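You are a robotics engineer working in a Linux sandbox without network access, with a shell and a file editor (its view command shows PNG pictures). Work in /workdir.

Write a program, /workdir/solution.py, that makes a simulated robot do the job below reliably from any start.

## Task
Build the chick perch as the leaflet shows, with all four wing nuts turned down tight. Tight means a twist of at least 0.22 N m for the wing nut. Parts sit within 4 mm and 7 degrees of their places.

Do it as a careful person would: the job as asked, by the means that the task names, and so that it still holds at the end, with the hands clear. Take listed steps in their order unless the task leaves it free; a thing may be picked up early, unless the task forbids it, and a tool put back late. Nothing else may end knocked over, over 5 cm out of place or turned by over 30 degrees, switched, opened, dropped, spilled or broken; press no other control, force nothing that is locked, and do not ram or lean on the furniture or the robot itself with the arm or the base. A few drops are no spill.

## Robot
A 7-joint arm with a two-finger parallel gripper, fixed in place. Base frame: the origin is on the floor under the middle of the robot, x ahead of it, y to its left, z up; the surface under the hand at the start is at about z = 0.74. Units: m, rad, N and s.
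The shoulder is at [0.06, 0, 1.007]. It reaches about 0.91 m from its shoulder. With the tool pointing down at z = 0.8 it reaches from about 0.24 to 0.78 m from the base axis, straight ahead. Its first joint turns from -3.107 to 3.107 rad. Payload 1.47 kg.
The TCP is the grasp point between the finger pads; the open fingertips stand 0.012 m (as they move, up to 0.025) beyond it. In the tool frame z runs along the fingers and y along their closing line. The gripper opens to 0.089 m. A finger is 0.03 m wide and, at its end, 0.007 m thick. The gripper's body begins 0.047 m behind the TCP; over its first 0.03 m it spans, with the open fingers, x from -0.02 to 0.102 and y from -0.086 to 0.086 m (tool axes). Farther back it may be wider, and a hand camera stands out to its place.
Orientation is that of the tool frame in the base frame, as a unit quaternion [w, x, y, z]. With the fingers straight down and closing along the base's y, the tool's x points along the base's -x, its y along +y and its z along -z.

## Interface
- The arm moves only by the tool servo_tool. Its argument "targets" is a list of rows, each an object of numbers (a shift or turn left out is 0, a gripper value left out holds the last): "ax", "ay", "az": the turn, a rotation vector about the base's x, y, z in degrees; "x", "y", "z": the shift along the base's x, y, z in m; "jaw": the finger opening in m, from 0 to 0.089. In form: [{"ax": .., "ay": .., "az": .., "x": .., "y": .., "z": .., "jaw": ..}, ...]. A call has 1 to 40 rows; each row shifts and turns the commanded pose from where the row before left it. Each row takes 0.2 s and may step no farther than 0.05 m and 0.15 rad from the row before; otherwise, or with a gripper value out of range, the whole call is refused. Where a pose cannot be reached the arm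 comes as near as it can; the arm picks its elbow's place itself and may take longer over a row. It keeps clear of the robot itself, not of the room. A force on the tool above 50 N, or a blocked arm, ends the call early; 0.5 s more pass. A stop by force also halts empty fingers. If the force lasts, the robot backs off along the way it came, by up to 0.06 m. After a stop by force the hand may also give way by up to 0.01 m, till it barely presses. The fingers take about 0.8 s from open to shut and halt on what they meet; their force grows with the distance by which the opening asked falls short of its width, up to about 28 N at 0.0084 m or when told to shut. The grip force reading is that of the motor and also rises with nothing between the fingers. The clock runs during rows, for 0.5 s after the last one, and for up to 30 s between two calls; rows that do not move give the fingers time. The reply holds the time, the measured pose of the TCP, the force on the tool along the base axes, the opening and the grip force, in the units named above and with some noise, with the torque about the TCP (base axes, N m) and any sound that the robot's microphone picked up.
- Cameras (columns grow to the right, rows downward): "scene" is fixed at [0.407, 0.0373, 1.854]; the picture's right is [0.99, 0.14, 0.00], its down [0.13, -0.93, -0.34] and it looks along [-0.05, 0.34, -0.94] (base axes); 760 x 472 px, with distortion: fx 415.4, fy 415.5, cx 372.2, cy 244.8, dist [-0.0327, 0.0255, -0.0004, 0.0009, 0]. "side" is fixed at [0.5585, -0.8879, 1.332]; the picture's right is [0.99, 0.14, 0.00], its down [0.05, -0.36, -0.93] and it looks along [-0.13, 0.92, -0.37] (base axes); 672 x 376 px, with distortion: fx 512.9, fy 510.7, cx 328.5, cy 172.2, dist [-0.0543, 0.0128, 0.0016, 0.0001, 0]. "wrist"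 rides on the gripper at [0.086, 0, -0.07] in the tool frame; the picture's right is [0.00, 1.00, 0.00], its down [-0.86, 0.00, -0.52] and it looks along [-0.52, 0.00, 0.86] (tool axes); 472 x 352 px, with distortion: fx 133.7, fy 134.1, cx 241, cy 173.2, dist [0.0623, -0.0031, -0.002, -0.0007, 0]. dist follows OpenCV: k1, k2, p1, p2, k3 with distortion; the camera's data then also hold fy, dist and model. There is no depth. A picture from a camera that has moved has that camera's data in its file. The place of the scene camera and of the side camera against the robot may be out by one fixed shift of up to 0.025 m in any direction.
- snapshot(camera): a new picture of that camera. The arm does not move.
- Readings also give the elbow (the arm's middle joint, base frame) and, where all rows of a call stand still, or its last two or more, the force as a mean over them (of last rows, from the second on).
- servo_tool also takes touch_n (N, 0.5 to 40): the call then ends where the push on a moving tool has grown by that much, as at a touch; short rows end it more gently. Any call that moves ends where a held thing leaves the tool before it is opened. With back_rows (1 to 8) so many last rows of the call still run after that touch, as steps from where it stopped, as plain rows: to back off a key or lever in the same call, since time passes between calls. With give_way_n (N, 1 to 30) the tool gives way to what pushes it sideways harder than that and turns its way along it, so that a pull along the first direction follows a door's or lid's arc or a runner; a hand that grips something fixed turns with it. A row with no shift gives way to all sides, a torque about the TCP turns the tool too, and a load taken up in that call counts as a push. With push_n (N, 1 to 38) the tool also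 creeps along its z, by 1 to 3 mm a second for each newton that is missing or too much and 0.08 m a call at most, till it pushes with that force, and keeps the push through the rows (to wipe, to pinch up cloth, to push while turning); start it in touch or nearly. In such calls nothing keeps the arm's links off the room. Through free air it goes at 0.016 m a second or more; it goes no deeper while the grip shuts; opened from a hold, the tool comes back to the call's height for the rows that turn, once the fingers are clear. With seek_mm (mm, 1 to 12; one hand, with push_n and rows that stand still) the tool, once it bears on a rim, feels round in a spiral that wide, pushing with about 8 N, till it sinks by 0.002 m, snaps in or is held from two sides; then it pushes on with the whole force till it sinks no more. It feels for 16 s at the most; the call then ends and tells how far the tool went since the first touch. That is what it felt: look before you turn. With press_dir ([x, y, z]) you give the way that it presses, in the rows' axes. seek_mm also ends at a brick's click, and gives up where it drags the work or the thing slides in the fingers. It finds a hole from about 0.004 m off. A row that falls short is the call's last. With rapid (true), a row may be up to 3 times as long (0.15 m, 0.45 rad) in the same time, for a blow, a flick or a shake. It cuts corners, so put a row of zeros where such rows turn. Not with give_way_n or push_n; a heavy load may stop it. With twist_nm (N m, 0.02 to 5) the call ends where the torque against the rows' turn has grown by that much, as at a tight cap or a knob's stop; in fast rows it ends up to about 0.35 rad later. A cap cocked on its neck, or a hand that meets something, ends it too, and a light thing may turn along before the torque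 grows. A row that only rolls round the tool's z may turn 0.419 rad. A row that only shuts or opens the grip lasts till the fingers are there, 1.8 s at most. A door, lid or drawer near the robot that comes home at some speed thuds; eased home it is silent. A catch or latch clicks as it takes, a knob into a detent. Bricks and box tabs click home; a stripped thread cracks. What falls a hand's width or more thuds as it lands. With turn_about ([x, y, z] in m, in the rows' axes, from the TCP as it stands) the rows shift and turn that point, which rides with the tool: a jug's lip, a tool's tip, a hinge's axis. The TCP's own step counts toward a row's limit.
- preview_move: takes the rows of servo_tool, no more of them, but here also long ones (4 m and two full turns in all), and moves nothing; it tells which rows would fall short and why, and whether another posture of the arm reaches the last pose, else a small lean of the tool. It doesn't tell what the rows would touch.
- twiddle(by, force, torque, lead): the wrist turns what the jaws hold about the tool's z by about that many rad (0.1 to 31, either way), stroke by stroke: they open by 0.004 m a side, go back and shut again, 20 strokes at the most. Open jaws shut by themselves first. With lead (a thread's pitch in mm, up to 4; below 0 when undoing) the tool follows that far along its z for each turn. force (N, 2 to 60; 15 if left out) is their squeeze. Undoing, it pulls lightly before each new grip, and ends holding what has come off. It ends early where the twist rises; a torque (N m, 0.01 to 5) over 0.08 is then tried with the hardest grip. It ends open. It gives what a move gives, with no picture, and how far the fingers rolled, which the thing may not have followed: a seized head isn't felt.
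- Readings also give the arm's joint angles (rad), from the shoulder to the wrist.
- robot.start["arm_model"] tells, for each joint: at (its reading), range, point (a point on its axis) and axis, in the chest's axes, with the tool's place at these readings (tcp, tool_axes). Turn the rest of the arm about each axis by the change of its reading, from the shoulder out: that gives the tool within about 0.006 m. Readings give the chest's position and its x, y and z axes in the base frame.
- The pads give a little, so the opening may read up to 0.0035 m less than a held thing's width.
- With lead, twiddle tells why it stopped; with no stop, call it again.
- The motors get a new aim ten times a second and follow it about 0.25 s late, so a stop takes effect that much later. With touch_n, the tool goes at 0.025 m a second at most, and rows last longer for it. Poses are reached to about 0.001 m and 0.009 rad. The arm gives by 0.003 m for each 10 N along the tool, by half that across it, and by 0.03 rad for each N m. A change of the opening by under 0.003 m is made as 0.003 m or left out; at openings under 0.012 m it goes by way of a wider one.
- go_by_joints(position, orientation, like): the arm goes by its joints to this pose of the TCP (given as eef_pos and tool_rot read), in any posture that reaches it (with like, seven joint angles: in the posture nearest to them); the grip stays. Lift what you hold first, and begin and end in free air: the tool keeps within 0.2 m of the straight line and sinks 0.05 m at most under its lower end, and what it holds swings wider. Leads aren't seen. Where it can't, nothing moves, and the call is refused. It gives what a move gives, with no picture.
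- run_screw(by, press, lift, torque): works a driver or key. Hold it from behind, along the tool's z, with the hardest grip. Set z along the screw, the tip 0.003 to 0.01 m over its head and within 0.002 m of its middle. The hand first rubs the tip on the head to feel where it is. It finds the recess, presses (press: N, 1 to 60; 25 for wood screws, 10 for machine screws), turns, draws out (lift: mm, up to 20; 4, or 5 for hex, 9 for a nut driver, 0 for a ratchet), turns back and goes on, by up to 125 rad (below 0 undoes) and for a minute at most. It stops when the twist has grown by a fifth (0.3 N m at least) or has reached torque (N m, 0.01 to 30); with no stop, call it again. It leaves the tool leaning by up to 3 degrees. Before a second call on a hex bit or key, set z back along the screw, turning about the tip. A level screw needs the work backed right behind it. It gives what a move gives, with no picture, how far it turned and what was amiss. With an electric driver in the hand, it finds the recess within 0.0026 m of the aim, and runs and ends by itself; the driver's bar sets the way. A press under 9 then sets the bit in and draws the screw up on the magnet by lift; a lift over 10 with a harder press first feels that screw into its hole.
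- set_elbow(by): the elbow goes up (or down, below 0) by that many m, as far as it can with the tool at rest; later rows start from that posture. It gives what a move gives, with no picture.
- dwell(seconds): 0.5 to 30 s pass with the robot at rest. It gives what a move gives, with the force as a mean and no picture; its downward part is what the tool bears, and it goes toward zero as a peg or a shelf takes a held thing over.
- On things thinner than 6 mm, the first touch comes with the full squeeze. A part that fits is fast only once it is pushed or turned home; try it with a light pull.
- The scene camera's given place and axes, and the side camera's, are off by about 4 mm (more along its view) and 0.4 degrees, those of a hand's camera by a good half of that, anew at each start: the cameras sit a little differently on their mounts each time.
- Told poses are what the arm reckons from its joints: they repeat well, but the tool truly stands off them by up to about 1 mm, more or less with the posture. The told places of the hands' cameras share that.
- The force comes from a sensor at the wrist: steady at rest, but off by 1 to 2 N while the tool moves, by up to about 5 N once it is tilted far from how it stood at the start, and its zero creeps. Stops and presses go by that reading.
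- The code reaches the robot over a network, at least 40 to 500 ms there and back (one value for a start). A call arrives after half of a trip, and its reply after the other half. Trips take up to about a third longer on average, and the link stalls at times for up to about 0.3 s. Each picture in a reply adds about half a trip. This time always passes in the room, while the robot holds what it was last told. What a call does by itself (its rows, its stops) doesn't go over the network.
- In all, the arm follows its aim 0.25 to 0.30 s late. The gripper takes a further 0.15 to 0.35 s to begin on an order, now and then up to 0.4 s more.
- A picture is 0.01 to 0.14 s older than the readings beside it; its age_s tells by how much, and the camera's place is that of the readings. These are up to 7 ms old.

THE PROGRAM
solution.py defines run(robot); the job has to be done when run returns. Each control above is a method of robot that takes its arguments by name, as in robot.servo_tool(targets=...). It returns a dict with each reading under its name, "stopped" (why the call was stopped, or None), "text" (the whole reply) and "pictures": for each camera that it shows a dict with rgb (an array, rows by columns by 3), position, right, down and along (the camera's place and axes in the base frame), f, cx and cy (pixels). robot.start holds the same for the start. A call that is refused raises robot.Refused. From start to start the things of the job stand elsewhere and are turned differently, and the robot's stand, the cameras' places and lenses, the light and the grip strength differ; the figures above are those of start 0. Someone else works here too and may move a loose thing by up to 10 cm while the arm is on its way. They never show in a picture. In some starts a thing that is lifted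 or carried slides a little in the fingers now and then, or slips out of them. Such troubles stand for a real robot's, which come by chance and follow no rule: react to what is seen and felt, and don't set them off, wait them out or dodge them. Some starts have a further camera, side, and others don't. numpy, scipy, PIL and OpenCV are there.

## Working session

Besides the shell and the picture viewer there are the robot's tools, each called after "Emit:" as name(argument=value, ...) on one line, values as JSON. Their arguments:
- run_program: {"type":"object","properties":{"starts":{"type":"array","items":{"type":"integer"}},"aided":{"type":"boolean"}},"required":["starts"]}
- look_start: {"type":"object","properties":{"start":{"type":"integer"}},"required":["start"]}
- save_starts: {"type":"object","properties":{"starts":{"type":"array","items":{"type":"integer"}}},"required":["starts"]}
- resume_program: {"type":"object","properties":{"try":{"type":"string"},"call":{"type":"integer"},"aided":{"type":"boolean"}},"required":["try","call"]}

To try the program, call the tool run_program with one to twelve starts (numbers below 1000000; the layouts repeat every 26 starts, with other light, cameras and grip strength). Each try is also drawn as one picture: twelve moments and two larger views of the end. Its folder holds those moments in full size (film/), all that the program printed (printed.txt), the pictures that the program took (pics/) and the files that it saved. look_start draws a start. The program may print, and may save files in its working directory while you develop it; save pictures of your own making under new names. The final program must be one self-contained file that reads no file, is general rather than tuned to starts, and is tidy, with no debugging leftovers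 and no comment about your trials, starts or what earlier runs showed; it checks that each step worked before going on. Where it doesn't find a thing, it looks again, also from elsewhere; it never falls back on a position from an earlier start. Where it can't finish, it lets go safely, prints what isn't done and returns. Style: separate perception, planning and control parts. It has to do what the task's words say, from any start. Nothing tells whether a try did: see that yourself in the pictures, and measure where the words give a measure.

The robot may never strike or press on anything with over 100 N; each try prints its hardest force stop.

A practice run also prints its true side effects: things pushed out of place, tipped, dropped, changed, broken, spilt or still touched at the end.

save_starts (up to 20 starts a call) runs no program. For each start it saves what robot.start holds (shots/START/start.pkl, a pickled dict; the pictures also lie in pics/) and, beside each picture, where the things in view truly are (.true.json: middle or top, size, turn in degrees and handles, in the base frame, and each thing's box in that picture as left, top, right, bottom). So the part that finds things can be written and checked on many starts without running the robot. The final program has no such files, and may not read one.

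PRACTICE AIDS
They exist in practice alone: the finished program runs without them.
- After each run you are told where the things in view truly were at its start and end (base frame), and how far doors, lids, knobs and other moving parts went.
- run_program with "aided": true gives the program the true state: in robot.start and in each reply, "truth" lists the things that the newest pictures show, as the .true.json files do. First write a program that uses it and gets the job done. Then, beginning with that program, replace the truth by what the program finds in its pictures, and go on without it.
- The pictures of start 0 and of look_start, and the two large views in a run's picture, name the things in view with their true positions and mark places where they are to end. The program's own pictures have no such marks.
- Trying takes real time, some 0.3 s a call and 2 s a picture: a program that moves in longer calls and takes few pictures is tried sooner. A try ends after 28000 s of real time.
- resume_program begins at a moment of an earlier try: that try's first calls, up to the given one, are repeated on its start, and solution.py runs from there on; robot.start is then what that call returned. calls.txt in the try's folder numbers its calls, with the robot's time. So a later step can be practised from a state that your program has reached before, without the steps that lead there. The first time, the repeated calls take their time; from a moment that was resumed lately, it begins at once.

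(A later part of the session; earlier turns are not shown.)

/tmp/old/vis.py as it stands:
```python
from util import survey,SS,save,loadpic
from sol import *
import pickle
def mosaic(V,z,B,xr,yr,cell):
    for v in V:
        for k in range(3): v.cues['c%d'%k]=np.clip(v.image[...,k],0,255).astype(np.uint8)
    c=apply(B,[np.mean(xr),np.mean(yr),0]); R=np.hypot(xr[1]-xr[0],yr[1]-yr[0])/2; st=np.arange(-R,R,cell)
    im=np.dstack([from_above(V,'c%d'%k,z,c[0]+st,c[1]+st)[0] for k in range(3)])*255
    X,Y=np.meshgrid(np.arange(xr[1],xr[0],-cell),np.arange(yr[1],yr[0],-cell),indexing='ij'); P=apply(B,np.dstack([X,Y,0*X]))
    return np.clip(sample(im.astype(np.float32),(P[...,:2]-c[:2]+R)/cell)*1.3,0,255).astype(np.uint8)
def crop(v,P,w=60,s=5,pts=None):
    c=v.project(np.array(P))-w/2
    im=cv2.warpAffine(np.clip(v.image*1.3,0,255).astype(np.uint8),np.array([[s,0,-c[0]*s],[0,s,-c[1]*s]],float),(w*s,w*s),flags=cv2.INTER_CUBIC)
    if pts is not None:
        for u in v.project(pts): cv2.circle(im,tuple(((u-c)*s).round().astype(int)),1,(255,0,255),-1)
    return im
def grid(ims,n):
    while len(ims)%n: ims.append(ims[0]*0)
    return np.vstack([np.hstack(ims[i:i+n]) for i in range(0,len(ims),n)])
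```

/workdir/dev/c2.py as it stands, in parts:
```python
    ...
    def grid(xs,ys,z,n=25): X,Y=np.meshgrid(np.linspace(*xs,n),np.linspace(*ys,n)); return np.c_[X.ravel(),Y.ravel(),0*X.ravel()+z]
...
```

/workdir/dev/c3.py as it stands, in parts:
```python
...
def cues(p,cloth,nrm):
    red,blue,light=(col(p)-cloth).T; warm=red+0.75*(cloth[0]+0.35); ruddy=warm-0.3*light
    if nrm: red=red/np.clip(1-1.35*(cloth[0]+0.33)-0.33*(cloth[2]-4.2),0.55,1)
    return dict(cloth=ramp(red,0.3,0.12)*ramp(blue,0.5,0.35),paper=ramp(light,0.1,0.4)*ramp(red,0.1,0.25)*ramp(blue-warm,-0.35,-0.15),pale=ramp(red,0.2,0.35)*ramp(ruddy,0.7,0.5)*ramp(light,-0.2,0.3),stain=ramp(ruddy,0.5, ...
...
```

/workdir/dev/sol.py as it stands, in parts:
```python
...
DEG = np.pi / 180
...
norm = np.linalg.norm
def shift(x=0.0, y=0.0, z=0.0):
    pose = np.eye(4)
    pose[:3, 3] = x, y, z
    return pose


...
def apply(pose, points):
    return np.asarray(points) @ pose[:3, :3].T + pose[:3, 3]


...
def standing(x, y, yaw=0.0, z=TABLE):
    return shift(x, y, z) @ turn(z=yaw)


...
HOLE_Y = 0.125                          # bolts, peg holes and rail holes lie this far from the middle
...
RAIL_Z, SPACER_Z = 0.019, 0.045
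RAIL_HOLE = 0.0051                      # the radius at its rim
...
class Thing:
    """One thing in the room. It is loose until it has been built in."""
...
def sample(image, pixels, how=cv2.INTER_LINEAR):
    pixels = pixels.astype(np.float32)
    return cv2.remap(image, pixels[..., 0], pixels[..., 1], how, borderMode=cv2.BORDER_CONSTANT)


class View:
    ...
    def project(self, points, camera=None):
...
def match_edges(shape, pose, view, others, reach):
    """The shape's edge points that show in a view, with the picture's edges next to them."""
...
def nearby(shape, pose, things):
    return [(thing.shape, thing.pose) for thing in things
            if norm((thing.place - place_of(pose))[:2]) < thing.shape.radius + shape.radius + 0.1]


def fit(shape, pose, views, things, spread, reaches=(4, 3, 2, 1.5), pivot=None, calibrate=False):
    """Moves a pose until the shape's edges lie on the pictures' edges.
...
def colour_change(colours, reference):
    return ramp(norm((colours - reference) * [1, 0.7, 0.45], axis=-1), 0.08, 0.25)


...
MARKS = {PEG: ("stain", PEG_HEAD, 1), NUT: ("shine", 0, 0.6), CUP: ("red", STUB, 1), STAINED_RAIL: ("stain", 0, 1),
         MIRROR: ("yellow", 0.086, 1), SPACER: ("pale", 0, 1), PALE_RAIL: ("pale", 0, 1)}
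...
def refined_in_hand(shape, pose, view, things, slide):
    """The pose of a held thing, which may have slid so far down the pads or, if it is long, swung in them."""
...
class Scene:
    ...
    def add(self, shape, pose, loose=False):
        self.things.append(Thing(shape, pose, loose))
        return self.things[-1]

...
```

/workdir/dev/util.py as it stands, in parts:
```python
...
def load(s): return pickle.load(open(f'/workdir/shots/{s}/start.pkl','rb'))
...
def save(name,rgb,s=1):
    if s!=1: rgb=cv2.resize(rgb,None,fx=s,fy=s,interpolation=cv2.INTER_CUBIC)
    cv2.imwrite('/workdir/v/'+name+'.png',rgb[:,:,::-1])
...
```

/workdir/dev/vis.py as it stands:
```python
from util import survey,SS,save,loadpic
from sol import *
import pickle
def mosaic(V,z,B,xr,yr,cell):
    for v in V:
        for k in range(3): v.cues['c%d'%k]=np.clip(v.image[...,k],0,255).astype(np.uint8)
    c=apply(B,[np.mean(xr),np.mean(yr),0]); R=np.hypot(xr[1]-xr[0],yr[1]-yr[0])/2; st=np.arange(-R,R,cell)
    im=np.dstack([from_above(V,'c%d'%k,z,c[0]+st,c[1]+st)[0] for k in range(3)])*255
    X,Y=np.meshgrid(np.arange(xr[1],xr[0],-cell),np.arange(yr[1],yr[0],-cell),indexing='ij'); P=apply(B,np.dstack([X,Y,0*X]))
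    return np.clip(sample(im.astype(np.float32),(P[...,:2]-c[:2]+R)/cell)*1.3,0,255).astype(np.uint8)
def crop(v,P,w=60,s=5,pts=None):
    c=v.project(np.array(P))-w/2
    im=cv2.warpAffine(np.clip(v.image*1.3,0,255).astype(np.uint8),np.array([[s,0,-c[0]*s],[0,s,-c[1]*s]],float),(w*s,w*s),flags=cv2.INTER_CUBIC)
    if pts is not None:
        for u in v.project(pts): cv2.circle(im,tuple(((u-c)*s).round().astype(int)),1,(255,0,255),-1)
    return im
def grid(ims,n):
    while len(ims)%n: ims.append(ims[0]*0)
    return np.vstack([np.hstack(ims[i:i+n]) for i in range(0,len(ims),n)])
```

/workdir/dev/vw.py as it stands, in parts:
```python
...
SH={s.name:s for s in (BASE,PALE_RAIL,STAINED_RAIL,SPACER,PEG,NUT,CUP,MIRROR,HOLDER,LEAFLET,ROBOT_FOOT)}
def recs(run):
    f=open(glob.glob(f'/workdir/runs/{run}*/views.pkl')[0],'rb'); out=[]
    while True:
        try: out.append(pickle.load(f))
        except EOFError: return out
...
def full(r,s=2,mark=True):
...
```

```bash
cd /workdir/dev; grep -n "def rail" -A16 src/b_models.py | head -40; grep -n "RAIL_HOLE\|RAILS =" src/*.py; for s in 261 262; do grep -n "view\|SEARCH\|  > " ../runs/045_start$s/log.txt | awk '/hunt pale/{f=1} f{print} /set_peg/{if(f)exit}' | grep -v "SEARCH" | awk '{printf "%s %s %s;", $2,$3,($2=="view"?"":$4)}' | cut -c1-1500; echo; done
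```

```text
150:def rail(name, cue):
151-    return Shape(name, [block((-0.165, 0.165), (-0.017, 0.017), (0, RAIL_Z))], period=np.pi, leans=(0, 90),
152-                 holes=[(x, 0, z, RAIL_HOLE) for x in (-HOLE_Y, HOLE_Y) for z in (0, RAIL_Z)],
153-                 patches=[Patch(RAIL_Z, cue, strips(0, 0.11, 0, 0.013)),
154-                          Patch(RAIL_Z, cue, strips(0.135, 0.16, 0, 0.013)),
155-                          Patch(RAIL_Z, "no " + cue, strips(0, 0.16, 0.021, 0.027)),
156-                          Patch(RAIL_Z, "no " + cue, strips(0.17, 0.18, 0, 0.013))])
157-
158-
159-BASE = Shape(
160-    "base", period=2 * np.pi,
161-    blocks=[block(xs, (side * 0.0805, side * 0.1695), (0, top)) for side in (-1, 1)
162-            for xs, top in (((-0.125, -0.103), RUNNER_Z), ((-0.103, -0.067), NOTCH_Z), ((-0.067, 0.125), RUNNER_Z))]
163-    + [block((-0.002, 0.087), (-0.0805, 0.0805), (0, RUNNER_Z))],
164-    lathes=[(x, y, [(0.003, RUNNER_Z), (0.003, top)]) for x, top in BOLT_TOP.items() for y in (-HOLE_Y, HOLE_Y)],
165-    holes=[(NOTCH_X, y, NOTCH_Z, 0.004) for y in (-HOLE_Y, HOLE_Y)],
166-    patches=[Patch(RUNNER_Z, "pale", strips(0, 0.12, 0.085, 0.165)),
src/b_models.py:143:RAIL_HOLE = 0.0051                      # the radius at its rim
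src/b_models.py:152:                 holes=[(x, 0, z, RAIL_HOLE) for x in (-HOLE_Y, HOLE_Y) for z in (0, RAIL_Z)],
src/b_models.py:173:RAILS = (PALE_RAIL, STAINED_RAIL)
src/c_perception.py:287:    scores = np.convolve(odd, np.clip((RAIL_HOLE - abs(window)) / 0.001, -1, 1), "valid") * cell
> hunt pale;view 41 ;view 42 ;view 43 ;view 44 ;view 45 ;view 46 ;view 47 ;view 48 ;view 49 ;view 50 ;view 51 ;view 52 ;view 53 ;view 54 ;view 55 ;view 56 ;view 57 ;view 58 ;view 59 ;view 60 ;view 61 ;view 62 ;view 63 ;view 64 ;view 65 ;view 66 ;view 67 ;view 68 ;view 69 ;view 70 ;view 71 ;view 72 ;view 73 ;view 74 ;view 75 ;view 76 ;view 77 ;view 78 ;view 79 ;view 80 ;view 81 ;view 82 ;view 83 ;view 84 ;view 85 ;view 86 ;view 87 ;view 88 ;view 89 ;view 90 ;view 91 ;view 92 ;view 93 ;view 94 ;view 95 ;view 96 ;view 97 ;view 98 ;view 99 ;view 100 ;view 101 ;view 102 ;view 103 ;view 104 ;view 105 ;view 106 ;view 107 ;view 108 ;view 109 ;view 110 ;view 111 ;view 112 ;view 113 ;view 114 ;view 115 ;view 116 ;view 117 ;view 118 ;view 119 ;view 120 ;view 121 ;view 122 ;view 123 ;view 124 ;view 125 ;view 126 ;view 127 ;view 128 ;view 129 ;view 130 ;view 131 ;view 132 ;view 133 ;view 134 ;view 135 ;view 136 ;> take pale;view 137 ;> present base;view 138 ;view 139 ;> work_in t=752;> let_go t=797;> confirm pale;view 140 ;> set_peg t=800;

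> hunt pale;view 38 ;view 39 ;view 40 ;view 41 ;view 42 ;view 43 ;view 44 ;view 45 ;view 46 ;view 47 ;view 48 ;view 49 ;view 50 ;view 51 ;view 52 ;view 53 ;view 54 ;view 55 ;view 56 ;view 57 ;view 58 ;view 59 ;view 60 ;view 61 ;view 62 ;view 63 ;view 64 ;view 65 ;view 66 ;view 67 ;view 68 ;view 69 ;view 70 ;view 71 ;view 72 ;view 73 ;view 74 ;view 75 ;view 76 ;view 77 ;view 78 ;view 79 ;view 80 ;view 81 ;view 82 ;view 83 ;view 84 ;view 85 ;view 86 ;view 87 ;view 88 ;view 89 ;view 90 ;view 91 ;view 92 ;view 93 ;view 94 ;view 95 ;view 96 ;view 97 ;view 98 ;view 99 ;view 100 ;view 101 ;view 102 ;view 103 ;view 104 ;view 105 ;view 106 ;view 107 ;view 108 ;view 109 ;view 110 ;view 111 ;view 112 ;view 113 ;view 114 ;view 115 ;view 116 ;view 117 ;view 118 ;view 119 ;view 120 ;view 121 ;view 122 ;view 123 ;view 124 ;view 125 ;view 126 ;view 127 ;view 128 ;> take pale;view 129 ;> present base;view 130 ;view 131 ;> work_in t=814;> let_go t=830;> confirm pale;view 132 ;> set_peg t=833;
```

```bash
cd /workdir/dev; cat > a1.py <<'EOF'
from vw import *
A=recs('045_start261')[:141]; B=recs('045_start262')[:133]
save('a',grid([full(r,1) for r in (A[41],A[136],A[137],A[138],A[139],A[140],B[38],B[128],B[129],B[130],B[131],B[132])],3))
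EOF
OMP_NUM_THREADS=1 python3 a1.py
```

```text
(no output)
```

View /workdir/v/a.png

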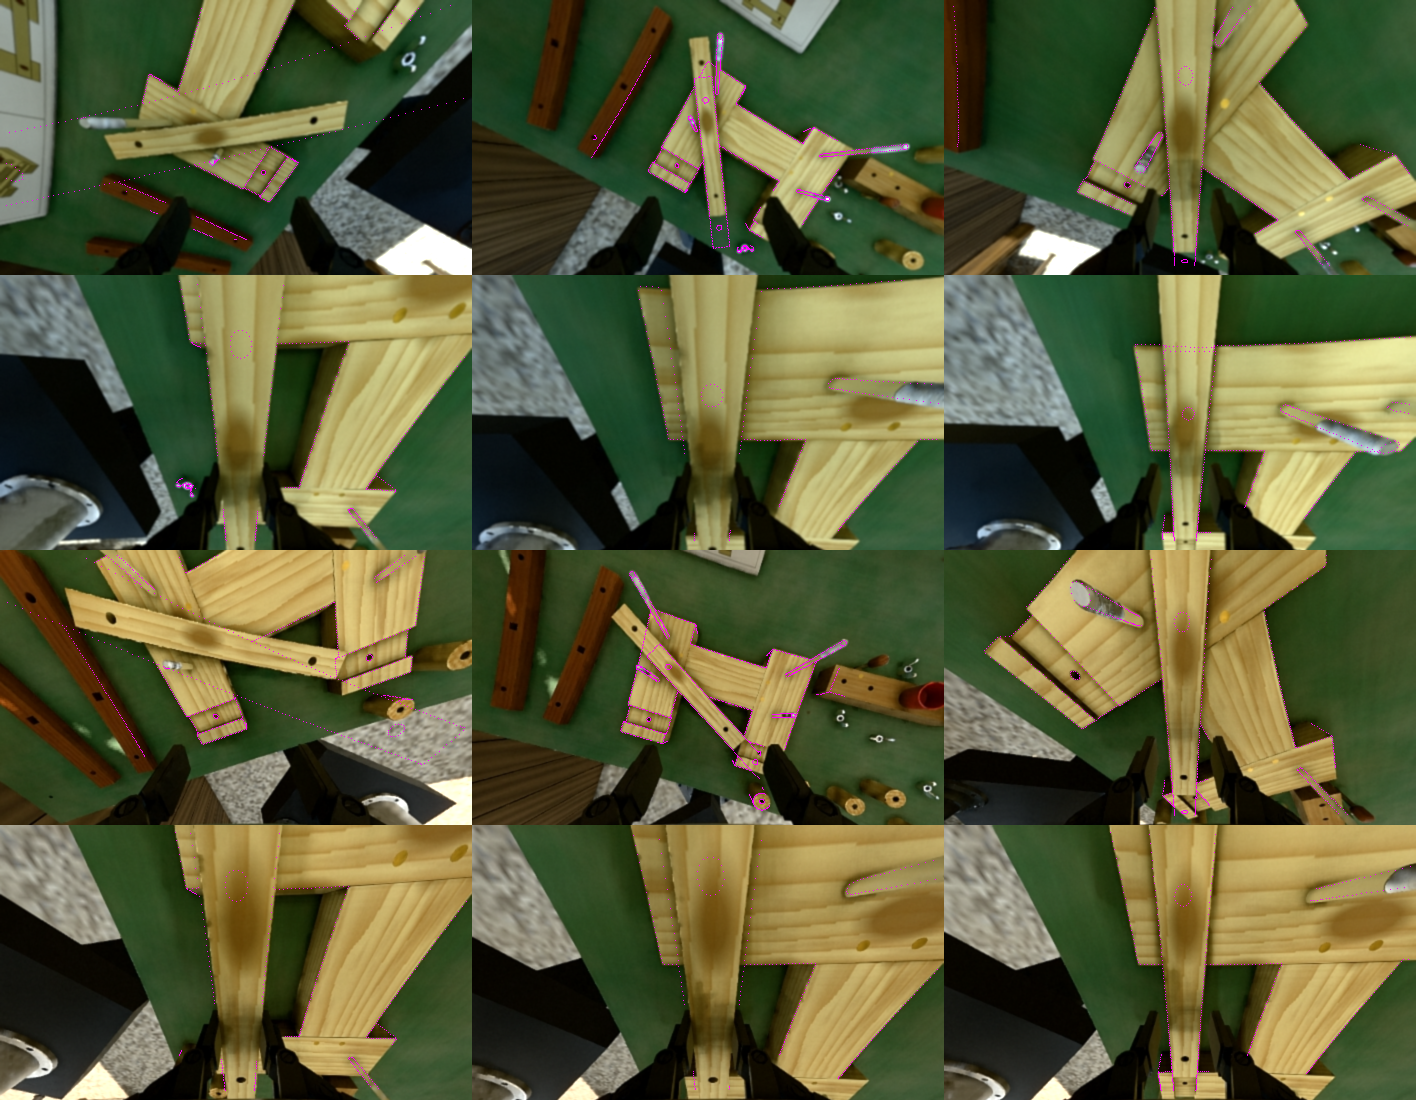

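```bash
cd /workdir/dev; cat > mkrail.py <<'EOF'
from vw import *
import os
rng=np.random.default_rng(0); out=[]
for d in sorted(glob.glob('/workdir/runs/04[0-5]_start*')):
    if not os.path.exists(d+'/views.pkl'): continue
    f=open(d+'/views.pkl','rb'); i=-1; got=[]
    while True:
        try: r=pickle.load(f); i+=1
        except EOFError: break
        if len(r['things'])<21 or not r['truth']: continue
        eye=np.array(r['pic']['position'])
        for t in r['truth']:
            if 'rail' not in t['name'] or t['tilt'] not in (0,180): continue
            c=np.array(t['centre'])
            if norm((c-eye)[:2])>0.17: continue
            held=bool(r['held'] and r['held'][0]==t['name'] and norm(apply(r['tool']@r['held'][1],[0,0,.01])-c)<0.13)
            onbase=c[2]>0.76
            kind='held' if held else ('high' if eye[2]-c[2]>0.17 else 'low')+('_base' if onbase else '_cloth')
            got.append((kind,t['name'],os.path.basename(d),i,standing(*c[:2],t['yaw']*DEG,c[2]-RAIL_Z/2),r))
    for kind in set(g[0] for g in got):
        for nm in ('pale rail','stained rail'):
            g=[x for x in got if x[0]==kind and x[1]==nm]
            n=12 if '045' in d and kind=='high_base' else 1 if 'cloth' in kind else 2
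            out+=[g[k] for k in rng.permutation(len(g))[:n]]
pickle.dump(out,open('rails.pkl','wb'))
from collections import Counter
print(Counter((o[0],o[1]) for o in out))
EOF
OMP_NUM_THREADS=1 python3 mkrail.py; ls -la rails.pkl
```

```text
Counter({('high_base', 'pale rail'): 137, ('high_base', 'stained rail'): 64, ('low_base', 'pale rail'): 62, ('held', 'pale rail'): 55, ('low_base', 'stained rail'): 48, ('held', 'stained rail'): 44, ('low_cloth', 'pale rail'): 32, ('low_cloth', 'stained rail'): 32, ('high_cloth', 'pale rail'): 32, ('high_cloth', 'stained rail'): 32})
-rw-r--r-- 1 agent agent 125309091 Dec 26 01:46 rails.pkl
```

```bash
cd /workdir/dev; cat > r1.py <<'EOF'
from vw import *
from collections import defaultdict
D=pickle.load(open('rails.pkl','rb'))
AL=np.arange(-0.14,0.1401,0.005)
def hole_scores(shape,pose,views,span,cell=0.0002,mat=True):
    steps, window = (np.arange(-round(size / cell), round(size / cell) + 1) * cell for size in (span + 0.01, 0.01))
    odd = np.zeros(len(steps))
    for view, hole in product(views, (-HOLE_Y, HOLE_Y)):
        x, y = np.meshgrid(hole + steps, [0, -0.0015, 0.0015, -0.008, 0.008, -0.011, 0.011])
        pixels = view.project(apply(pose, np.dstack([x, y, 0 * x + RAIL_Z])))
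        colours, seen = sample(view.colour, pixels), sample(view.free, pixels, cv2.INTER_NEAREST).min(0)
        detail = norm(np.gradient(pixels[0], axis=0), axis=1) / cell / 1000
        w=(sample(view.cues[MARKS[shape][0]],pixels)[3:].min(0)/255) if mat else 1
        odd += w*seen * detail.clip(0, 2) * colour_change(colours[:3], colours[3:].mean(0)).mean(0)
    scores = np.convolve(odd, np.clip((RAIL_HOLE - abs(window)) / 0.001, -1, 1), "valid") * cell
    return np.linspace(-span, span, len(scores)),scores
def edge_scores(shape,pose,v,others):
    out=[]
    for a in AL:
        m=match_edges(shape,pose@shift(a),v,others,2)
        if not m: out.append((0,0)); continue
        p,e,n,c=m; miss=((v.project(p)-e)*n).sum(1)
        out.append(((np.clip(c/0.12,0,1)**2*(abs(miss)<1)).sum(),len(p)))
    return np.array(out)
res=[]
for kind,nm,run,i,pose,r in D:
    sh=SH[nm]; v=view(r)
    th=[Thing(SH[n],p) for n,p,l in r['things']]
    same=[t for t in th if t.shape is sh]; me=min(same,key=lambda t:norm(t.middle-apply(pose,sh.middle)))
    th=[t for t in th if t is not me]
    pose,sc=fit(sh,pose,[v],th,(0.0001,0.002,0.001,0,0,0.01),(3,2,1.5))
    res.append(dict(kind=kind,nm=nm,run=run,i=i,sc=sc,h=hole_scores(sh,pose,[v],0.14),h0=hole_scores(sh,pose,[v],0.14,mat=False),e=edge_scores(sh,pose,v,nearby(sh,pose,th))))
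pickle.dump(res,open('railres.pkl','wb'))
EOF
time OMP_NUM_THREADS=1 python3 r1.py
cat > r2.py <<'EOF'
import pickle,numpy as np
from collections import defaultdict
R=pickle.load(open('railres.pkl','rb')); AL=np.arange(-0.14,0.1401,0.005)
G=defaultdict(list)
for r in R: G[r['kind'],r['nm']].append(r)
for k in sorted(G):
    row=[]
    for key in ('h0','h'):
        bad=sum(abs(r[key][0][np.argmax(r[key][1])])>0.004 for r in G[k]); row.append(bad)
    for c in (0.3,0.5):
        bad=sum(abs(AL[np.argmax(r['e'][:,0]-c*r['e'][:,1])])>0.016 for r in G[k]); row.append(bad)
    at=np.array([r['h'][1][abs(r['h'][0])<0.003].max() for r in G[k]])*1e3
    off=np.array([r['h'][1][abs(r['h'][0])>0.012].max() for r in G[k]])*1e3
    print(k,len(G[k]),'bad',row,'true',np.percentile(at,[0,5,50]).round(1),'false',np.percentile(off,[50,95,100]).round(1))
EOF
python3 r2.py
```

```text
('held', 'pale rail') 55 bad [np.int64(4), np.int64(4), np.int64(7), np.int64(21)] true [ 0.   4.4 17.9] false [ 2.3  5.4 10.8]
('held', 'stained rail') 44 bad [np.int64(1), np.int64(1), np.int64(5), np.int64(12)] true [ 3.2  6.5 15.4] false [ 2.9  4.  11.7]
('high_base', 'pale rail') 137 bad [np.int64(47), np.int64(76), np.int64(4), np.int64(3)] true [-2.  -0.4  1.4] false [2.7 5.2 7.7]
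('high_base', 'stained rail') 64 bad [np.int64(46), np.int64(46), np.int64(6), np.int64(8)] true [-3.8 -2.6  2.1] false [ 4.2  9.9 12.8]
('high_cloth', 'pale rail') 32 bad [np.int64(0), np.int64(0), np.int64(0), np.int64(0)] true [5.7 6.  9.3] false [2.4 3.5 3.5]
('high_cloth', 'stained rail') 32 bad [np.int64(6), np.int64(6), np.int64(0), np.int64(2)] true [0.  1.2 6. ] false [2.7 4.6 4.9]
('low_base', 'pale rail') 62 bad [np.int64(29), np.int64(34), np.int64(3), np.int64(3)] true [-1.1 -0.1  2.5] false [3.5 7.8 9.6]
('low_base', 'stained rail') 48 bad [np.int64(26), np.int64(29), np.int64(8), np.int64(9)] true [-1.3  0.   4.1] false [ 4.4 10.5 15. ]
('low_cloth', 'pale rail') 32 bad [np.int64(0), np.int64(0), np.int64(0), np.int64(0)] true [16.5 17.6 18.2] false [3.6 4.6 5.6]
('low_cloth', 'stained rail') 32 bad [np.int64(7), np.int64(7), np.int64(6), np.int64(11)] true [-0.7  0.  12.4] false [2.9 5.2 7.3]
real	1m42.134s
user	1m41.669s
sys	0m0.432s
```

```bash
cd /workdir/dev; cat > r3.py <<'EOF'
from vw import *
import os,re
src=open('r1.py').read(); exec(src[src.index('def hole_scores'):src.index('def edge_scores')])
out=[]
for d in sorted(glob.glob('/workdir/runs/03[4-9]_start*')+glob.glob('/workdir/runs/04[0-5]_start*')):
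    if not os.path.exists(d+'/views.pkl'): continue
    want=set(); inp=False
    for l in open(d+'/log.txt'):
        if l.startswith('  > '): inp=l.startswith('  > present')
        if inp and l.startswith('    view'): want.add(int(l.split()[1]))
    f=open(d+'/views.pkl','rb'); i=-1
    while True:
        try: r=pickle.load(f); i+=1
        except EOFError: break
        if i not in want or not r['held'] or 'rail' not in r['held'][0]: continue
        sh=SH[r['held'][0]]; v=view(r); pose=r['tool']@r['held'][1]
        th=[Thing(SH[n],p) for n,p,l in r['things']]
        me=min([t for t in th if t.shape is sh],key=lambda t:norm(t.middle-apply(pose,sh.middle))); th=[t for t in th if t is not me]
        pose=refined_in_hand(sh,pose,v,th,0.003)
        out.append((sh.name,os.path.basename(d),i,*[1e3*hole_scores(sh,pose,[v],0.002,mat=m)[1].max() for m in (False,True)]))
pickle.dump(out,open('held2.pkl','wb'))
for nm in ('pale rail','stained rail'):
    g=sorted([o for o in out if o[0]==nm],key=lambda o:o[3]); print(nm,len(g),np.percentile([o[3] for o in g],[10,50,90]).round(1))
    print([(o[1],o[2],round(o[3],1),round(o[4],1)) for o in g[:9]])
EOF
time OMP_NUM_THREADS=1 python3 r3.py 2>&1 | sed 's/np.float64//g'
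```

```text
pale rail 82 [14.5 18.1 18.3]
[('045_start261', 138, (1.5), (1.5)), ('045_start262', 130, (6.0), (10.5)), ('045_start262', 131, (6.1), (10.3)), ('045_start261', 139, (6.8), (5.0)), ('045_start270', 44, (12.6), (12.6)), ('045_start283', 41, (14.3), (14.4)), ('038_start228', 39, (14.5), (14.5)), ('045_start266', 126, (14.5), (14.5)), ('045_start266', 125, (14.5), (14.5))]
stained rail 126 [14.1 16.4 17.7]
[('040_start1038', 85, (12.3), (12.3)), ('043_start240', 89, (12.6), (12.6)), ('043_start240', 90, (12.8), (12.8)), ('038_start215', 90, (13.2), (13.2)), ('038_start215', 91, (13.3), (13.3)), ('038_start223', 91, (13.3), (13.3)), ('043_start238', 89, (13.4), (13.4)), ('043_start239', 90, (13.5), (13.5)), ('043_start240', 84, (13.6), (13.6))]
real	0m7.735s
user	0m6.617s
sys	0m0.851s
```

```bash
cd /workdir; for s in 281; do echo == $s; grep -v " set_e \| go_by \|    spot\|    view" runs/045_start$s/log.txt | awk '/#388 /{f=1} f{print}' | grep -v "servo [0-9]* \[[^]]*\]   -> \|SEARCH.*score 0.0" | cut -c1-165 | head -90; done
```

```text
== 281
!! SETBACK the stained rail slipped out of the fingers
  > recover  t=898
      #389 servo 10 [ 0.  0. 40.  0.]  {'touch_n': 6} -> [ 382.5  473.9 1001.3] F [0.5, 0.0, -0.8] T [-0.03, 0.04, -0.02] g 0.0 q [ 52  21  10 -16 -76]  
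      #391 servo 2 [0. 0. 0. 0.] [0.089]  -> [ 273.5  314.2 1089.9] F [0.66, 0.05, -0.44] T [0.0, 0.1, -0.01] g 0.0889 q [ 50 -19   5   1  -2]  
  > hang_rail   t=909
  > fetch stained rail   t=909
  > locate stained rail t=909
  > hunt stained rail  t=909
    SEARCH stained rail score 0.27 at [291.4 514.1 787.8] lean 0 notruth
    SEARCH stained rail score 0.25 at [340.1 499.7 787.8] lean 0 err[-13.9   2.7 -19.2] yaw-0.3 tilt33
    SEARCH stained rail score 0.26 at [372.5 492.4 787.9] lean 0 err[ 18.5  -4.6 -19.1] yaw-1.2 tilt33
    SEARCH stained rail score 0.25 at [347.6 495.9 787.9] lean 0 err[ -6.4  -1.1 -19.1] yaw1.9 tilt33
    SEARCH stained rail score 0.21 at [313.2 491.2 830.9] lean 47 err[-40.8  -5.8  23.9] yaw-14.8 tilt33
    SEARCH stained rail score 0.24 at [359.5 496.1 787.8] lean 0 err[  5.5  -0.9 -19.2] yaw-1.4 tilt33
    SEARCH stained rail score 0.17 at [384.  491.1 787.8] lean 0 err[ 30.   -5.9 -19.2] yaw-0.5 tilt33
    SEARCH stained rail score 0.26 at [336.8 504.7 795.5] lean 9 err[-17.2   7.7 -11.5] yaw-0.8 tilt33
    SEARCH stained rail score 0.19 at [345.5 496.3 788.1] lean 0 err[ -8.5  -0.7 -18.9] yaw1.3 tilt33
    SEARCH stained rail score 0.25 at [347.8 496.5 788.1] lean 0 err[ -6.2  -0.5 -18.9] yaw1.2 tilt33
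    SEARCH stained rail score 0.14 at [350.8 497.2 795.7] lean 93 err[ -3.2   0.2 -11.3] yaw6.9 tilt33
    SEARCH stained rail score 0.26 at [349.5 498.4 787.9] lean 0 err[ -4.5   1.4 -19.1] yaw-0.3 tilt33
    SEARCH stained rail score 0.11 at [348.9 370.1 860. ] lean 85 err[ 20.9 -28.9  28. ] yaw0.2 tilt0
    SEARCH stained rail score 0.23 at [349.2 501.  788. ] lean 0 err[ -4.8   4.  -19. ] yaw-0.1 tilt33
    SEARCH stained rail score 0.17 at [357.4 495.3 806.6] lean 10 err[ 3.4 -1.7 -0.4] yaw-1.7 tilt33
    SEARCH stained rail score 0.24 at [347.  495.9 785.5] lean 21 err[ -7.   -1.1 -21.5] yaw2.0 tilt33
    fit stained rail 1 score 0.40 moved [1.2 0.  0.1] [-0.4 -1.2  0.4] err[-16.    7.7 -11.5] yaw-0.5 tilt33
    fit stained rail 1 score 0.43 moved [ 0.1 -0.1  0. ] [ 0.  0. -0.] err[ -7.6   5.5 -12.6] yaw-0.5 tilt33
    grasp cost 0.4 open 50 lean 8
  > take stained rail   t=1456
      #623 servo 1 [0. 0. 0. 0.] [0.05]  -> [315.6 467.1 993.1] F [0.94, 0.91, -0.52] T [-0.09, 0.1, 0.03] g 0.0497 q [ 88  -6 -26  -6   5]  
    fit stained rail 2 score 0.37 moved [0.4 0.2 0.2] [ 0.2  1.  -0.6] err[ -7.2   5.6 -12.5] yaw-1.1 tilt33
    fit stained rail 1 score 0.43 moved [ 0.  -0.1  0. ] [ 0. -0. -0.] err[-11.7   7.  -11.7] yaw-1.1 tilt33
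      #627 servo 22 [  0.8   2.7 -63.4   0. ]  {'touch_n': 4} -> [344.  501.8 812.6] F [0.6, 0.4, -0.6] T [-0.05, 0.09, 0.01] g 0.0497 q [ 78  33 -24  29  55]  
      #628 servo 1 [0. 0. 0. 0.] [0.0]  -> [343.7 500.3 812.8] F [-0.02, -1.89, 0.17] T [0.0, 0.06, 0.18] g 0.0392 q [ 78  33 -24  28  55]  
      #629 servo 1 [0. 0. 0. 0.] [0.05]  -> [344.1 501.9 812.4] F [0.22, -0.89, -0.17] T [-0.05, 0.08, 0.01] g 0.05 q [ 78  33 -24  29  56]  
      #630 servo 13 [-0.8 -2.7 64.2  0. ]  {'touch_n': 8} -> [342.9 499.7 876.1] F [0.6, 0.3, -0.3] T [-0.05, 0.09, 0.0] g 0.05 q [ 81  28 -28  25  59]  
!! SETBACK the fingers did not close well on the stained rail
  > recover  t=1478
      #631 servo 10 [ 0.  0. 40.  0.]  {'touch_n': 6} -> [342.7 499.4 916.9] F [0.7, 0.5, -0.5] T [-0.07, 0.12, 0.01] g 0.05 q [ 81  25 -28  23  61]  
      #633 servo 2 [0.  0.  0.8 0. ] [0.089]  -> [ 246.7  330.7 1090.4] F [0.4, 0.1, -0.8] T [-0.02, 0.06, -0.01] g 0.0889 q [ 89 -21 -23  -8   8]  
  > hang_rail   t=1490
  > fetch stained rail   t=1490
  > locate stained rail t=1490
    fit stained rail 1 score 0.38 moved [-1.7  0.6  0.1] [0.3 0.  1.3] err[-13.4   6.6 -11.7] yaw-0.8 tilt33
    fit stained rail 1 score 0.40 moved [-0.3 -0.1  0. ] [ 0.  0. -0.] err[ -8.9   5.5 -12.4] yaw-0.8 tilt33
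    grasp cost 0.5 open 50 lean 9
  > take stained rail   t=1493
      #637 servo 1 [0. 0. 0. 0.] [0.05]  -> [321.3 466.  992.3] F [0.93, 0.8, -0.88] T [-0.06, 0.09, 0.03] g 0.05 q [58 -5  2  1 -1]  
    fit stained rail 2 score 0.31 moved [ 3.2 -0.2 -0.2] [ 0.1  1.2 -1. ] err[ -6.    5.2 -12.6] yaw-1.9 tilt33
    fit stained rail 1 score 0.34 moved [ 0.  -0.  -0.1] [ 0. -0. -0.] err[ -8.    5.8 -12.4] yaw-1.9 tilt33
      #642 servo 23 [  0.9   3.2 -67.9   0. ]  {'touch_n': 4} -> [348.2 500.9 811.7] F [0.6, 0.2, -0.6] T [-0.03, 0.1, 0.0] g 0.05 q [  54   32    4   11 -114]  
      #643 servo 1 [0. 0. 0. 0.] [0.0]  -> [348.  499.6 811.5] F [-0.07, -2.39, 0.36] T [-0.01, 0.07, 0.19] g 0.0392 q [  54   32    4   11 -114]  
      #644 servo 1 [0. 0. 0. 0.] [0.05]  -> [348.  499.4 811.7] F [0.52, 0.01, -0.65] T [-0.05, 0.12, 0.0] g 0.05 q [  54   32    4   11 -114]  
      #645 servo 14 [-0.9 -3.2 68.   0. ]  {'touch_n': 8} -> [347.1 498.7 879.8] F [0.6, 0.1, -0.6] T [-0.03, 0.1, 0.0] g 0.05 q [  53   25    5   10 -112]  
!! SETBACK the fingers did not close well on the stained rail
  > recover  t=1517
      #646 servo 10 [ 0.  0. 40.  0.]  {'touch_n': 6} -> [346.5 498.4 920.2] F [0.7, 0.1, -0.8] T [-0.01, 0.13, 0.0] g 0.05 q [  52   23    5   10 -111]  
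      #648 servo 2 [0. 0. 0. 0.] [0.089]  -> [ 249.5  330.3 1090.2] F [0.46, 0.24, -0.64] T [-0.03, 0.07, -0.01] g 0.0889 q [ 54 -19   5   2  -1]  
  > hang_rail   t=1530
  > fetch stained rail   t=1530
  > locate stained rail t=1530
    fit stained rail 1 score 0.51 moved [ 0.3 -0.4  0. ] [ 0.4 -1.   1.1] err[ -7.6   6.4 -12.2] yaw-0.7 tilt33
    fit stained rail 1 score 0.50 moved [ 0.2 -0.   0. ] [-0. -0. -0.] err[ -6.6   6.1 -12.3] yaw-0.7 tilt33
    grasp cost 1.5 open 50 lean 21
  > take stained rail   t=1533
      #652 servo 1 [0. 0. 0. 0.] [0.05]  -> [324.9 466.2 995.8] F [1.0, 0.66, -0.57] T [-0.05, 0.11, 0.04] g 0.05 q [57 -5  3  1  0]  
    fit stained rail 2 score 0.42 moved [-1.   0.4 -0. ] [-0.1  0.1 -0. ] err[ -7.5   6.4 -12.4] yaw-0.7 tilt33
    fit stained rail 1 score 0.23 moved [ 0.  -0.3 -0.1] [ 0. -0. -0.] err[ -6.3   6.4 -12.6] yaw-0.7 tilt33
      #655 servo 24 [  1.1   3.8 -69.4   0. ]  {'touch_n': 4} -> [353.  501.5 814.5] F [0.9, 0.5, -0.4] T [-0.08, 0.13, 0.02] g 0.05 q [55 35 -2 26 52]  
      #656 servo 1 [0. 0. 0. 0.] [0.0]  -> [353.  499.  813.9] F [-0.47, -3.76, 1.19] T [-0.01, 0.11, 0.17] g 0.0389 q [54 35 -2 26 52]  
      #657 servo 1 [0. 0. 0. 0.] [0.05]  -> [353.1 498.9 814. ] F [0.71, 0.17, -0.34] T [-0.05, 0.11, 0.01] g 0.05 q [54 35 -2 26 52]  
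      #658 servo 14 [-1.  -3.7 69.2  0. ]  {'touch_n': 8} -> [352.  497.3 882.3] F [0.8, 0.4, -0.4] T [-0.06, 0.13, 0.02] g 0.05 q [54 29 -3 24 55]  
!! SETBACK the fingers did not close well on the stained rail
  > recover  t=1554
      #659 servo 10 [ 0.  0. 40.  0.]  {'touch_n': 6} -> [352.  496.8 922.7] F [0.7, 0.4, -0.3] T [-0.06, 0.1, 0.02] g 0.05 q [54 27 -3 23 57]  
      #661 servo 2 [0.  0.  0.4 0. ] [0.089]  -> [ 252.1  328.1 1089.6] F [0.7, 0.2, -0.7] T [-0.04, 0.11, -0.01] g 0.0889 q [ 59 -19   0   0   0]  
  > hang_rail   t=1566
  > fetch stained rail   t=1566
  > locate stained rail t=1566
    fit stained rail 1 score 0.42 moved [-0.7  1.3  0.1] [ 0.  -0.4  0.8] err[ -7.1   6.5 -12.5] yaw-0.9 tilt33
    fit stained rail 1 score 0.38 moved [0.2 0.1 0. ] [-0. -0.  0.] err[ -5.    5.9 -12.9] yaw-0.9 tilt33
    grasp cost 2.0 open 50 lean 5
  > take stained rail   t=1569
      #665 servo 1 [0. 0. 0. 0.] [0.05]  -> [325.9 465.  993.2] F [1.01, 0.59, -0.74] T [-0.04, 0.11, 0.03] g 0.05 q [57 -5  3  0  1]  
    fit stained rail 2 score 0.33 moved [-2.5 -0.   0.1] [-0.2  0.1 -0.4] err[ -7.3   5.9 -12.8] yaw-1.3 tilt33
    fit stained rail 1 score 0.23 moved [0.  0.2 0. ] [-0. -0. -0.] err[ -5.8   5.3 -13. ] yaw-1.3 tilt33
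      #669 servo 24 [  1.    3.9 -71.6   0. ]  {'touch_n': 4} -> [394.  491.5 807.5] F [0.7, 0.1, -0.7] T [-0.02, 0.1, -0.01] g 0.05 q [  53   32    4   -6 -105]  
      #670 servo 1 [0. 0. 0. 0.] [0.0]  -> [393.7 490.6 807. ] F [0.32, -1.05, -0.27] T [0.05, 0.06, 0.24] g 0.0392 q [  53   32    4   -6 -105]  
      #671 servo 1 [0. 0. 0. 0.] [0.05]  -> [393.6 491.8 807.2] F [0.46, -0.58, -0.41] T [-0.02, 0.09, -0.01] g 0.05 q [  53   32    4   -6 -104]  
      #672 servo 15 [-1.  -3.8 71.3  0. ]  {'touch_n': 8} -> [392.7 487.  879.2] F [0.5, 0.2, -0.7] T [-0.04, 0.05, -0.02] g 0.05 q [  53   25    4   -5 -106]  
!! SETBACK the fingers did not close well on the stained rail
```

```bash
cd /workdir/dev; cat > a1.py <<'EOF'
from vw import *
A=recs('045_start281'); i0=next(i for i,r in enumerate(A) if r['call']>392); i1=next(i for i,r in enumerate(A) if r['call']>620)
B=recs('045_start268'); j0=next(i for i,r in enumerate(B) if r['call']>463); j1=next(i for i,r in enumerate(B) if r['call']>700)
print(i0,i1,j0,j1)
save('a',grid([full(r,1,m) for r,m in ((A[i0],0),(A[i0+1],0),(A[i0+2],0),(A[i0+4],0),(A[i1],1),(A[i1+1],1),(B[j0],0),(B[j0+1],0),(B[j0+2],0),(B[j0+4],0),(B[j1-1],1),(B[j1],1))],3))
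EOF
OMP_NUM_THREADS=1 python3 a1.py; grep "SEARCH\|SETBACK\|  > hunt\|  > take\|set_down\|drag" ../runs/045_start268/log.txt | awk '/stained rail slipped/{n++} n>=2{print}' | grep -v "score 0.[01]" | cut -c1-130 | head -60
```

```text
114 219 133 238
!! SETBACK the stained rail slipped out of the fingers
  > hunt stained rail  t=951
    SEARCH stained rail score 0.23 at [305.3 534.9 795.3] lean 91 err[ 16.3 -23.1 -13.7] yaw0.7 tilt33
    SEARCH stained rail score 0.24 at [299.2 529.1 787.8] lean 0 err[ 10.2 -28.9 -21.2] yaw0.9 tilt33
    SEARCH stained rail score 0.24 at [304.2 511.9 799.5] lean 64 err[ 15.2 -46.1  -9.5] yaw7.1 tilt33
    SEARCH stained rail score 0.23 at [298.7 535.3 787.8] lean 0 err[  9.7 -22.7 -21.2] yaw1.6 tilt33
    SEARCH stained rail score 0.21 at [300.2 528.3 797.4] lean 59 err[ 11.2 -29.7 -11.6] yaw9.0 tilt33
    SEARCH stained rail score 0.24 at [302.6 513.8 801.8] lean 64 err[ 13.6 -44.2  -7.2] yaw4.5 tilt33
    SEARCH stained rail score 0.24 at [272.2 602.5 784.6] lean 35 err[-16.8  44.5 -24.4] yaw-4.3 tilt33
    SEARCH stained rail score 0.25 at [288.8 557.1 795.3] lean 90 err[ -0.2  -0.9 -13.7] yaw0.0 tilt33
    SEARCH stained rail score 0.24 at [301.8 524.9 787.7] lean 0 err[ 12.8 -33.1 -21.3] yaw2.2 tilt33
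  > take stained rail   t=1482
!! SETBACK the hand met something on its way to the stained rail
  > take stained rail   t=1511
!! SETBACK the stained rail is no longer where it was
  > hunt stained rail  t=1534
    SEARCH stained rail score 0.23 at [302.1 516.7 798.9] lean 65 err[ 14.1 -39.3 -10.1] yaw6.6 tilt34
    SEARCH stained rail score 0.23 at [279.8 584.8 787.2] lean 52 err[ -8.2  28.8 -21.8] yaw-2.1 tilt34
    SEARCH stained rail score 0.20 at [306.  533.5 795.5] lean 91 err[ 18.  -22.5 -13.5] yaw7.9 tilt34
    SEARCH stained rail score 0.23 at [309.6 522.2 795.4] lean 87 err[ 21.6 -33.8 -13.6] yaw8.5 tilt34
    SEARCH stained rail score 0.23 at [288.  569.7 787.8] lean 0 err[  0.   13.7 -21.2] yaw1.2 tilt34
    SEARCH stained rail score 0.21 at [299.2 521.2 797.8] lean 67 err[ 11.2 -34.8 -11.2] yaw5.6 tilt34
    SEARCH stained rail score 0.21 at [280.9 609.1 801.9] lean 91 err[-7.1 53.1 -7.1] yaw-9.5 tilt34
    SEARCH stained rail score 0.23 at [277.5 594.7 784.6] lean 26 err[-10.5  38.7 -24.4] yaw-1.6 tilt34
    SEARCH stained rail score 0.23 at [290.  570.3 791.8] lean 86 err[  2.   14.3 -17.2] yaw5.5 tilt34
    SEARCH stained rail score 0.21 at [298.7 528.3 795.2] lean 94 err[ 10.7 -27.7 -13.8] yaw1.2 tilt34
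  > take stained rail   t=1950
!! SETBACK the stained rail is no longer where it was
  > hunt stained rail  t=1972
    SEARCH stained rail score 0.24 at [306.  501.8 798.6] lean 68 err[ 18.  -54.2 -10.4] yaw6.2 tilt34
    SEARCH stained rail score 0.25 at [291.2 551.8 783. ] lean 9 err[  3.2  -4.2 -26. ] yaw-2.2 tilt34
    SEARCH stained rail score 0.25 at [299.8 523.8 797.7] lean 65 err[ 11.8 -32.2 -11.3] yaw6.3 tilt34
    SEARCH stained rail score 0.21 at [295.6 552.3 793.4] lean 78 err[  7.6  -3.7 -15.6] yaw-4.0 tilt34
    SEARCH stained rail score 0.24 at [298.2 525.2 797.7] lean 66 err[ 10.2 -30.8 -11.3] yaw6.2 tilt34
    SEARCH stained rail score 0.23 at [305.9 533.5 795.2] lean 89 err[ 17.9 -22.5 -13.8] yaw8.7 tilt34
    SEARCH stained rail score 0.24 at [307.5 502.9 798.7] lean 67 err[ 19.5 -53.1 -10.3] yaw6.9 tilt34
    SEARCH stained rail score 0.21 at [280.9 609.1 802. ] lean 91 err[-7.1 53.1 -7. ] yaw-9.2 tilt34
    SEARCH stained rail score 0.26 at [291.9 553.7 787. ] lean 13 err[  3.9  -2.3 -22. ] yaw-0.8 tilt34
    SEARCH stained rail score 0.25 at [289.8 550.6 786.3] lean 27 err[  1.8  -5.4 -22.7] yaw-0.9 tilt34
    SEARCH stained rail score 0.21 at [289.2 543.7 820. ] lean 0 err[  1.2 -12.3  11. ] yaw-0.2 tilt34
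  > take stained rail   t=2402
!! SETBACK the stained rail is no longer where it was
  > hunt stained rail  t=2424
    SEARCH stained rail score 0.25 at [279.3 576.  788.7] lean 63 err[ -8.7  20.  -20.3] yaw4.2 tilt34
    SEARCH stained rail score 0.25 at [290.5 551.  790.2] lean 18 err[  2.5  -5.  -18.8] yaw-1.6 tilt34
    SEARCH stained rail score 0.23 at [287.1 555.3 795.4] lean 65 err[ -0.9  -0.7 -13.6] yaw6.7 tilt34
    SEARCH stained rail score 0.23 at [296.5 503.7 816.8] lean 27 err[  8.5 -52.3   7.8] yaw-3.3 tilt34
    SEARCH stained rail score 0.20 at [291.3 541.2 795.1] lean 90 err[  3.3 -14.8 -13.9] yaw-0.9 tilt34
    SEARCH stained rail score 0.22 at [306.  500.  805.3] lean 64 notruth
    SEARCH stained rail score 0.27 at [295.3 566.3 810.7] lean 22 err[ 1.3 -0.7  1.7] yaw-4.3 tilt29
    SEARCH stained rail score 0.22 at [309.  532.5 795. ] lean 90 err[ 15.  -34.5 -14. ] yaw9.5 tilt29
    SEARCH stained rail score 0.32 at [295.3 566.8 811.3] lean 24 err[ 3.3 -3.2  3.3] yaw-1.9 tilt29
    SEARCH stained rail score 0.21 at [296.5 556.6 796.3] lean 84 err[  4.5 -13.4 -11.7] yaw2.2 tilt29
  > take stained rail   t=2857
  > set_down t=2877
  > take stained rail   t=2896
```

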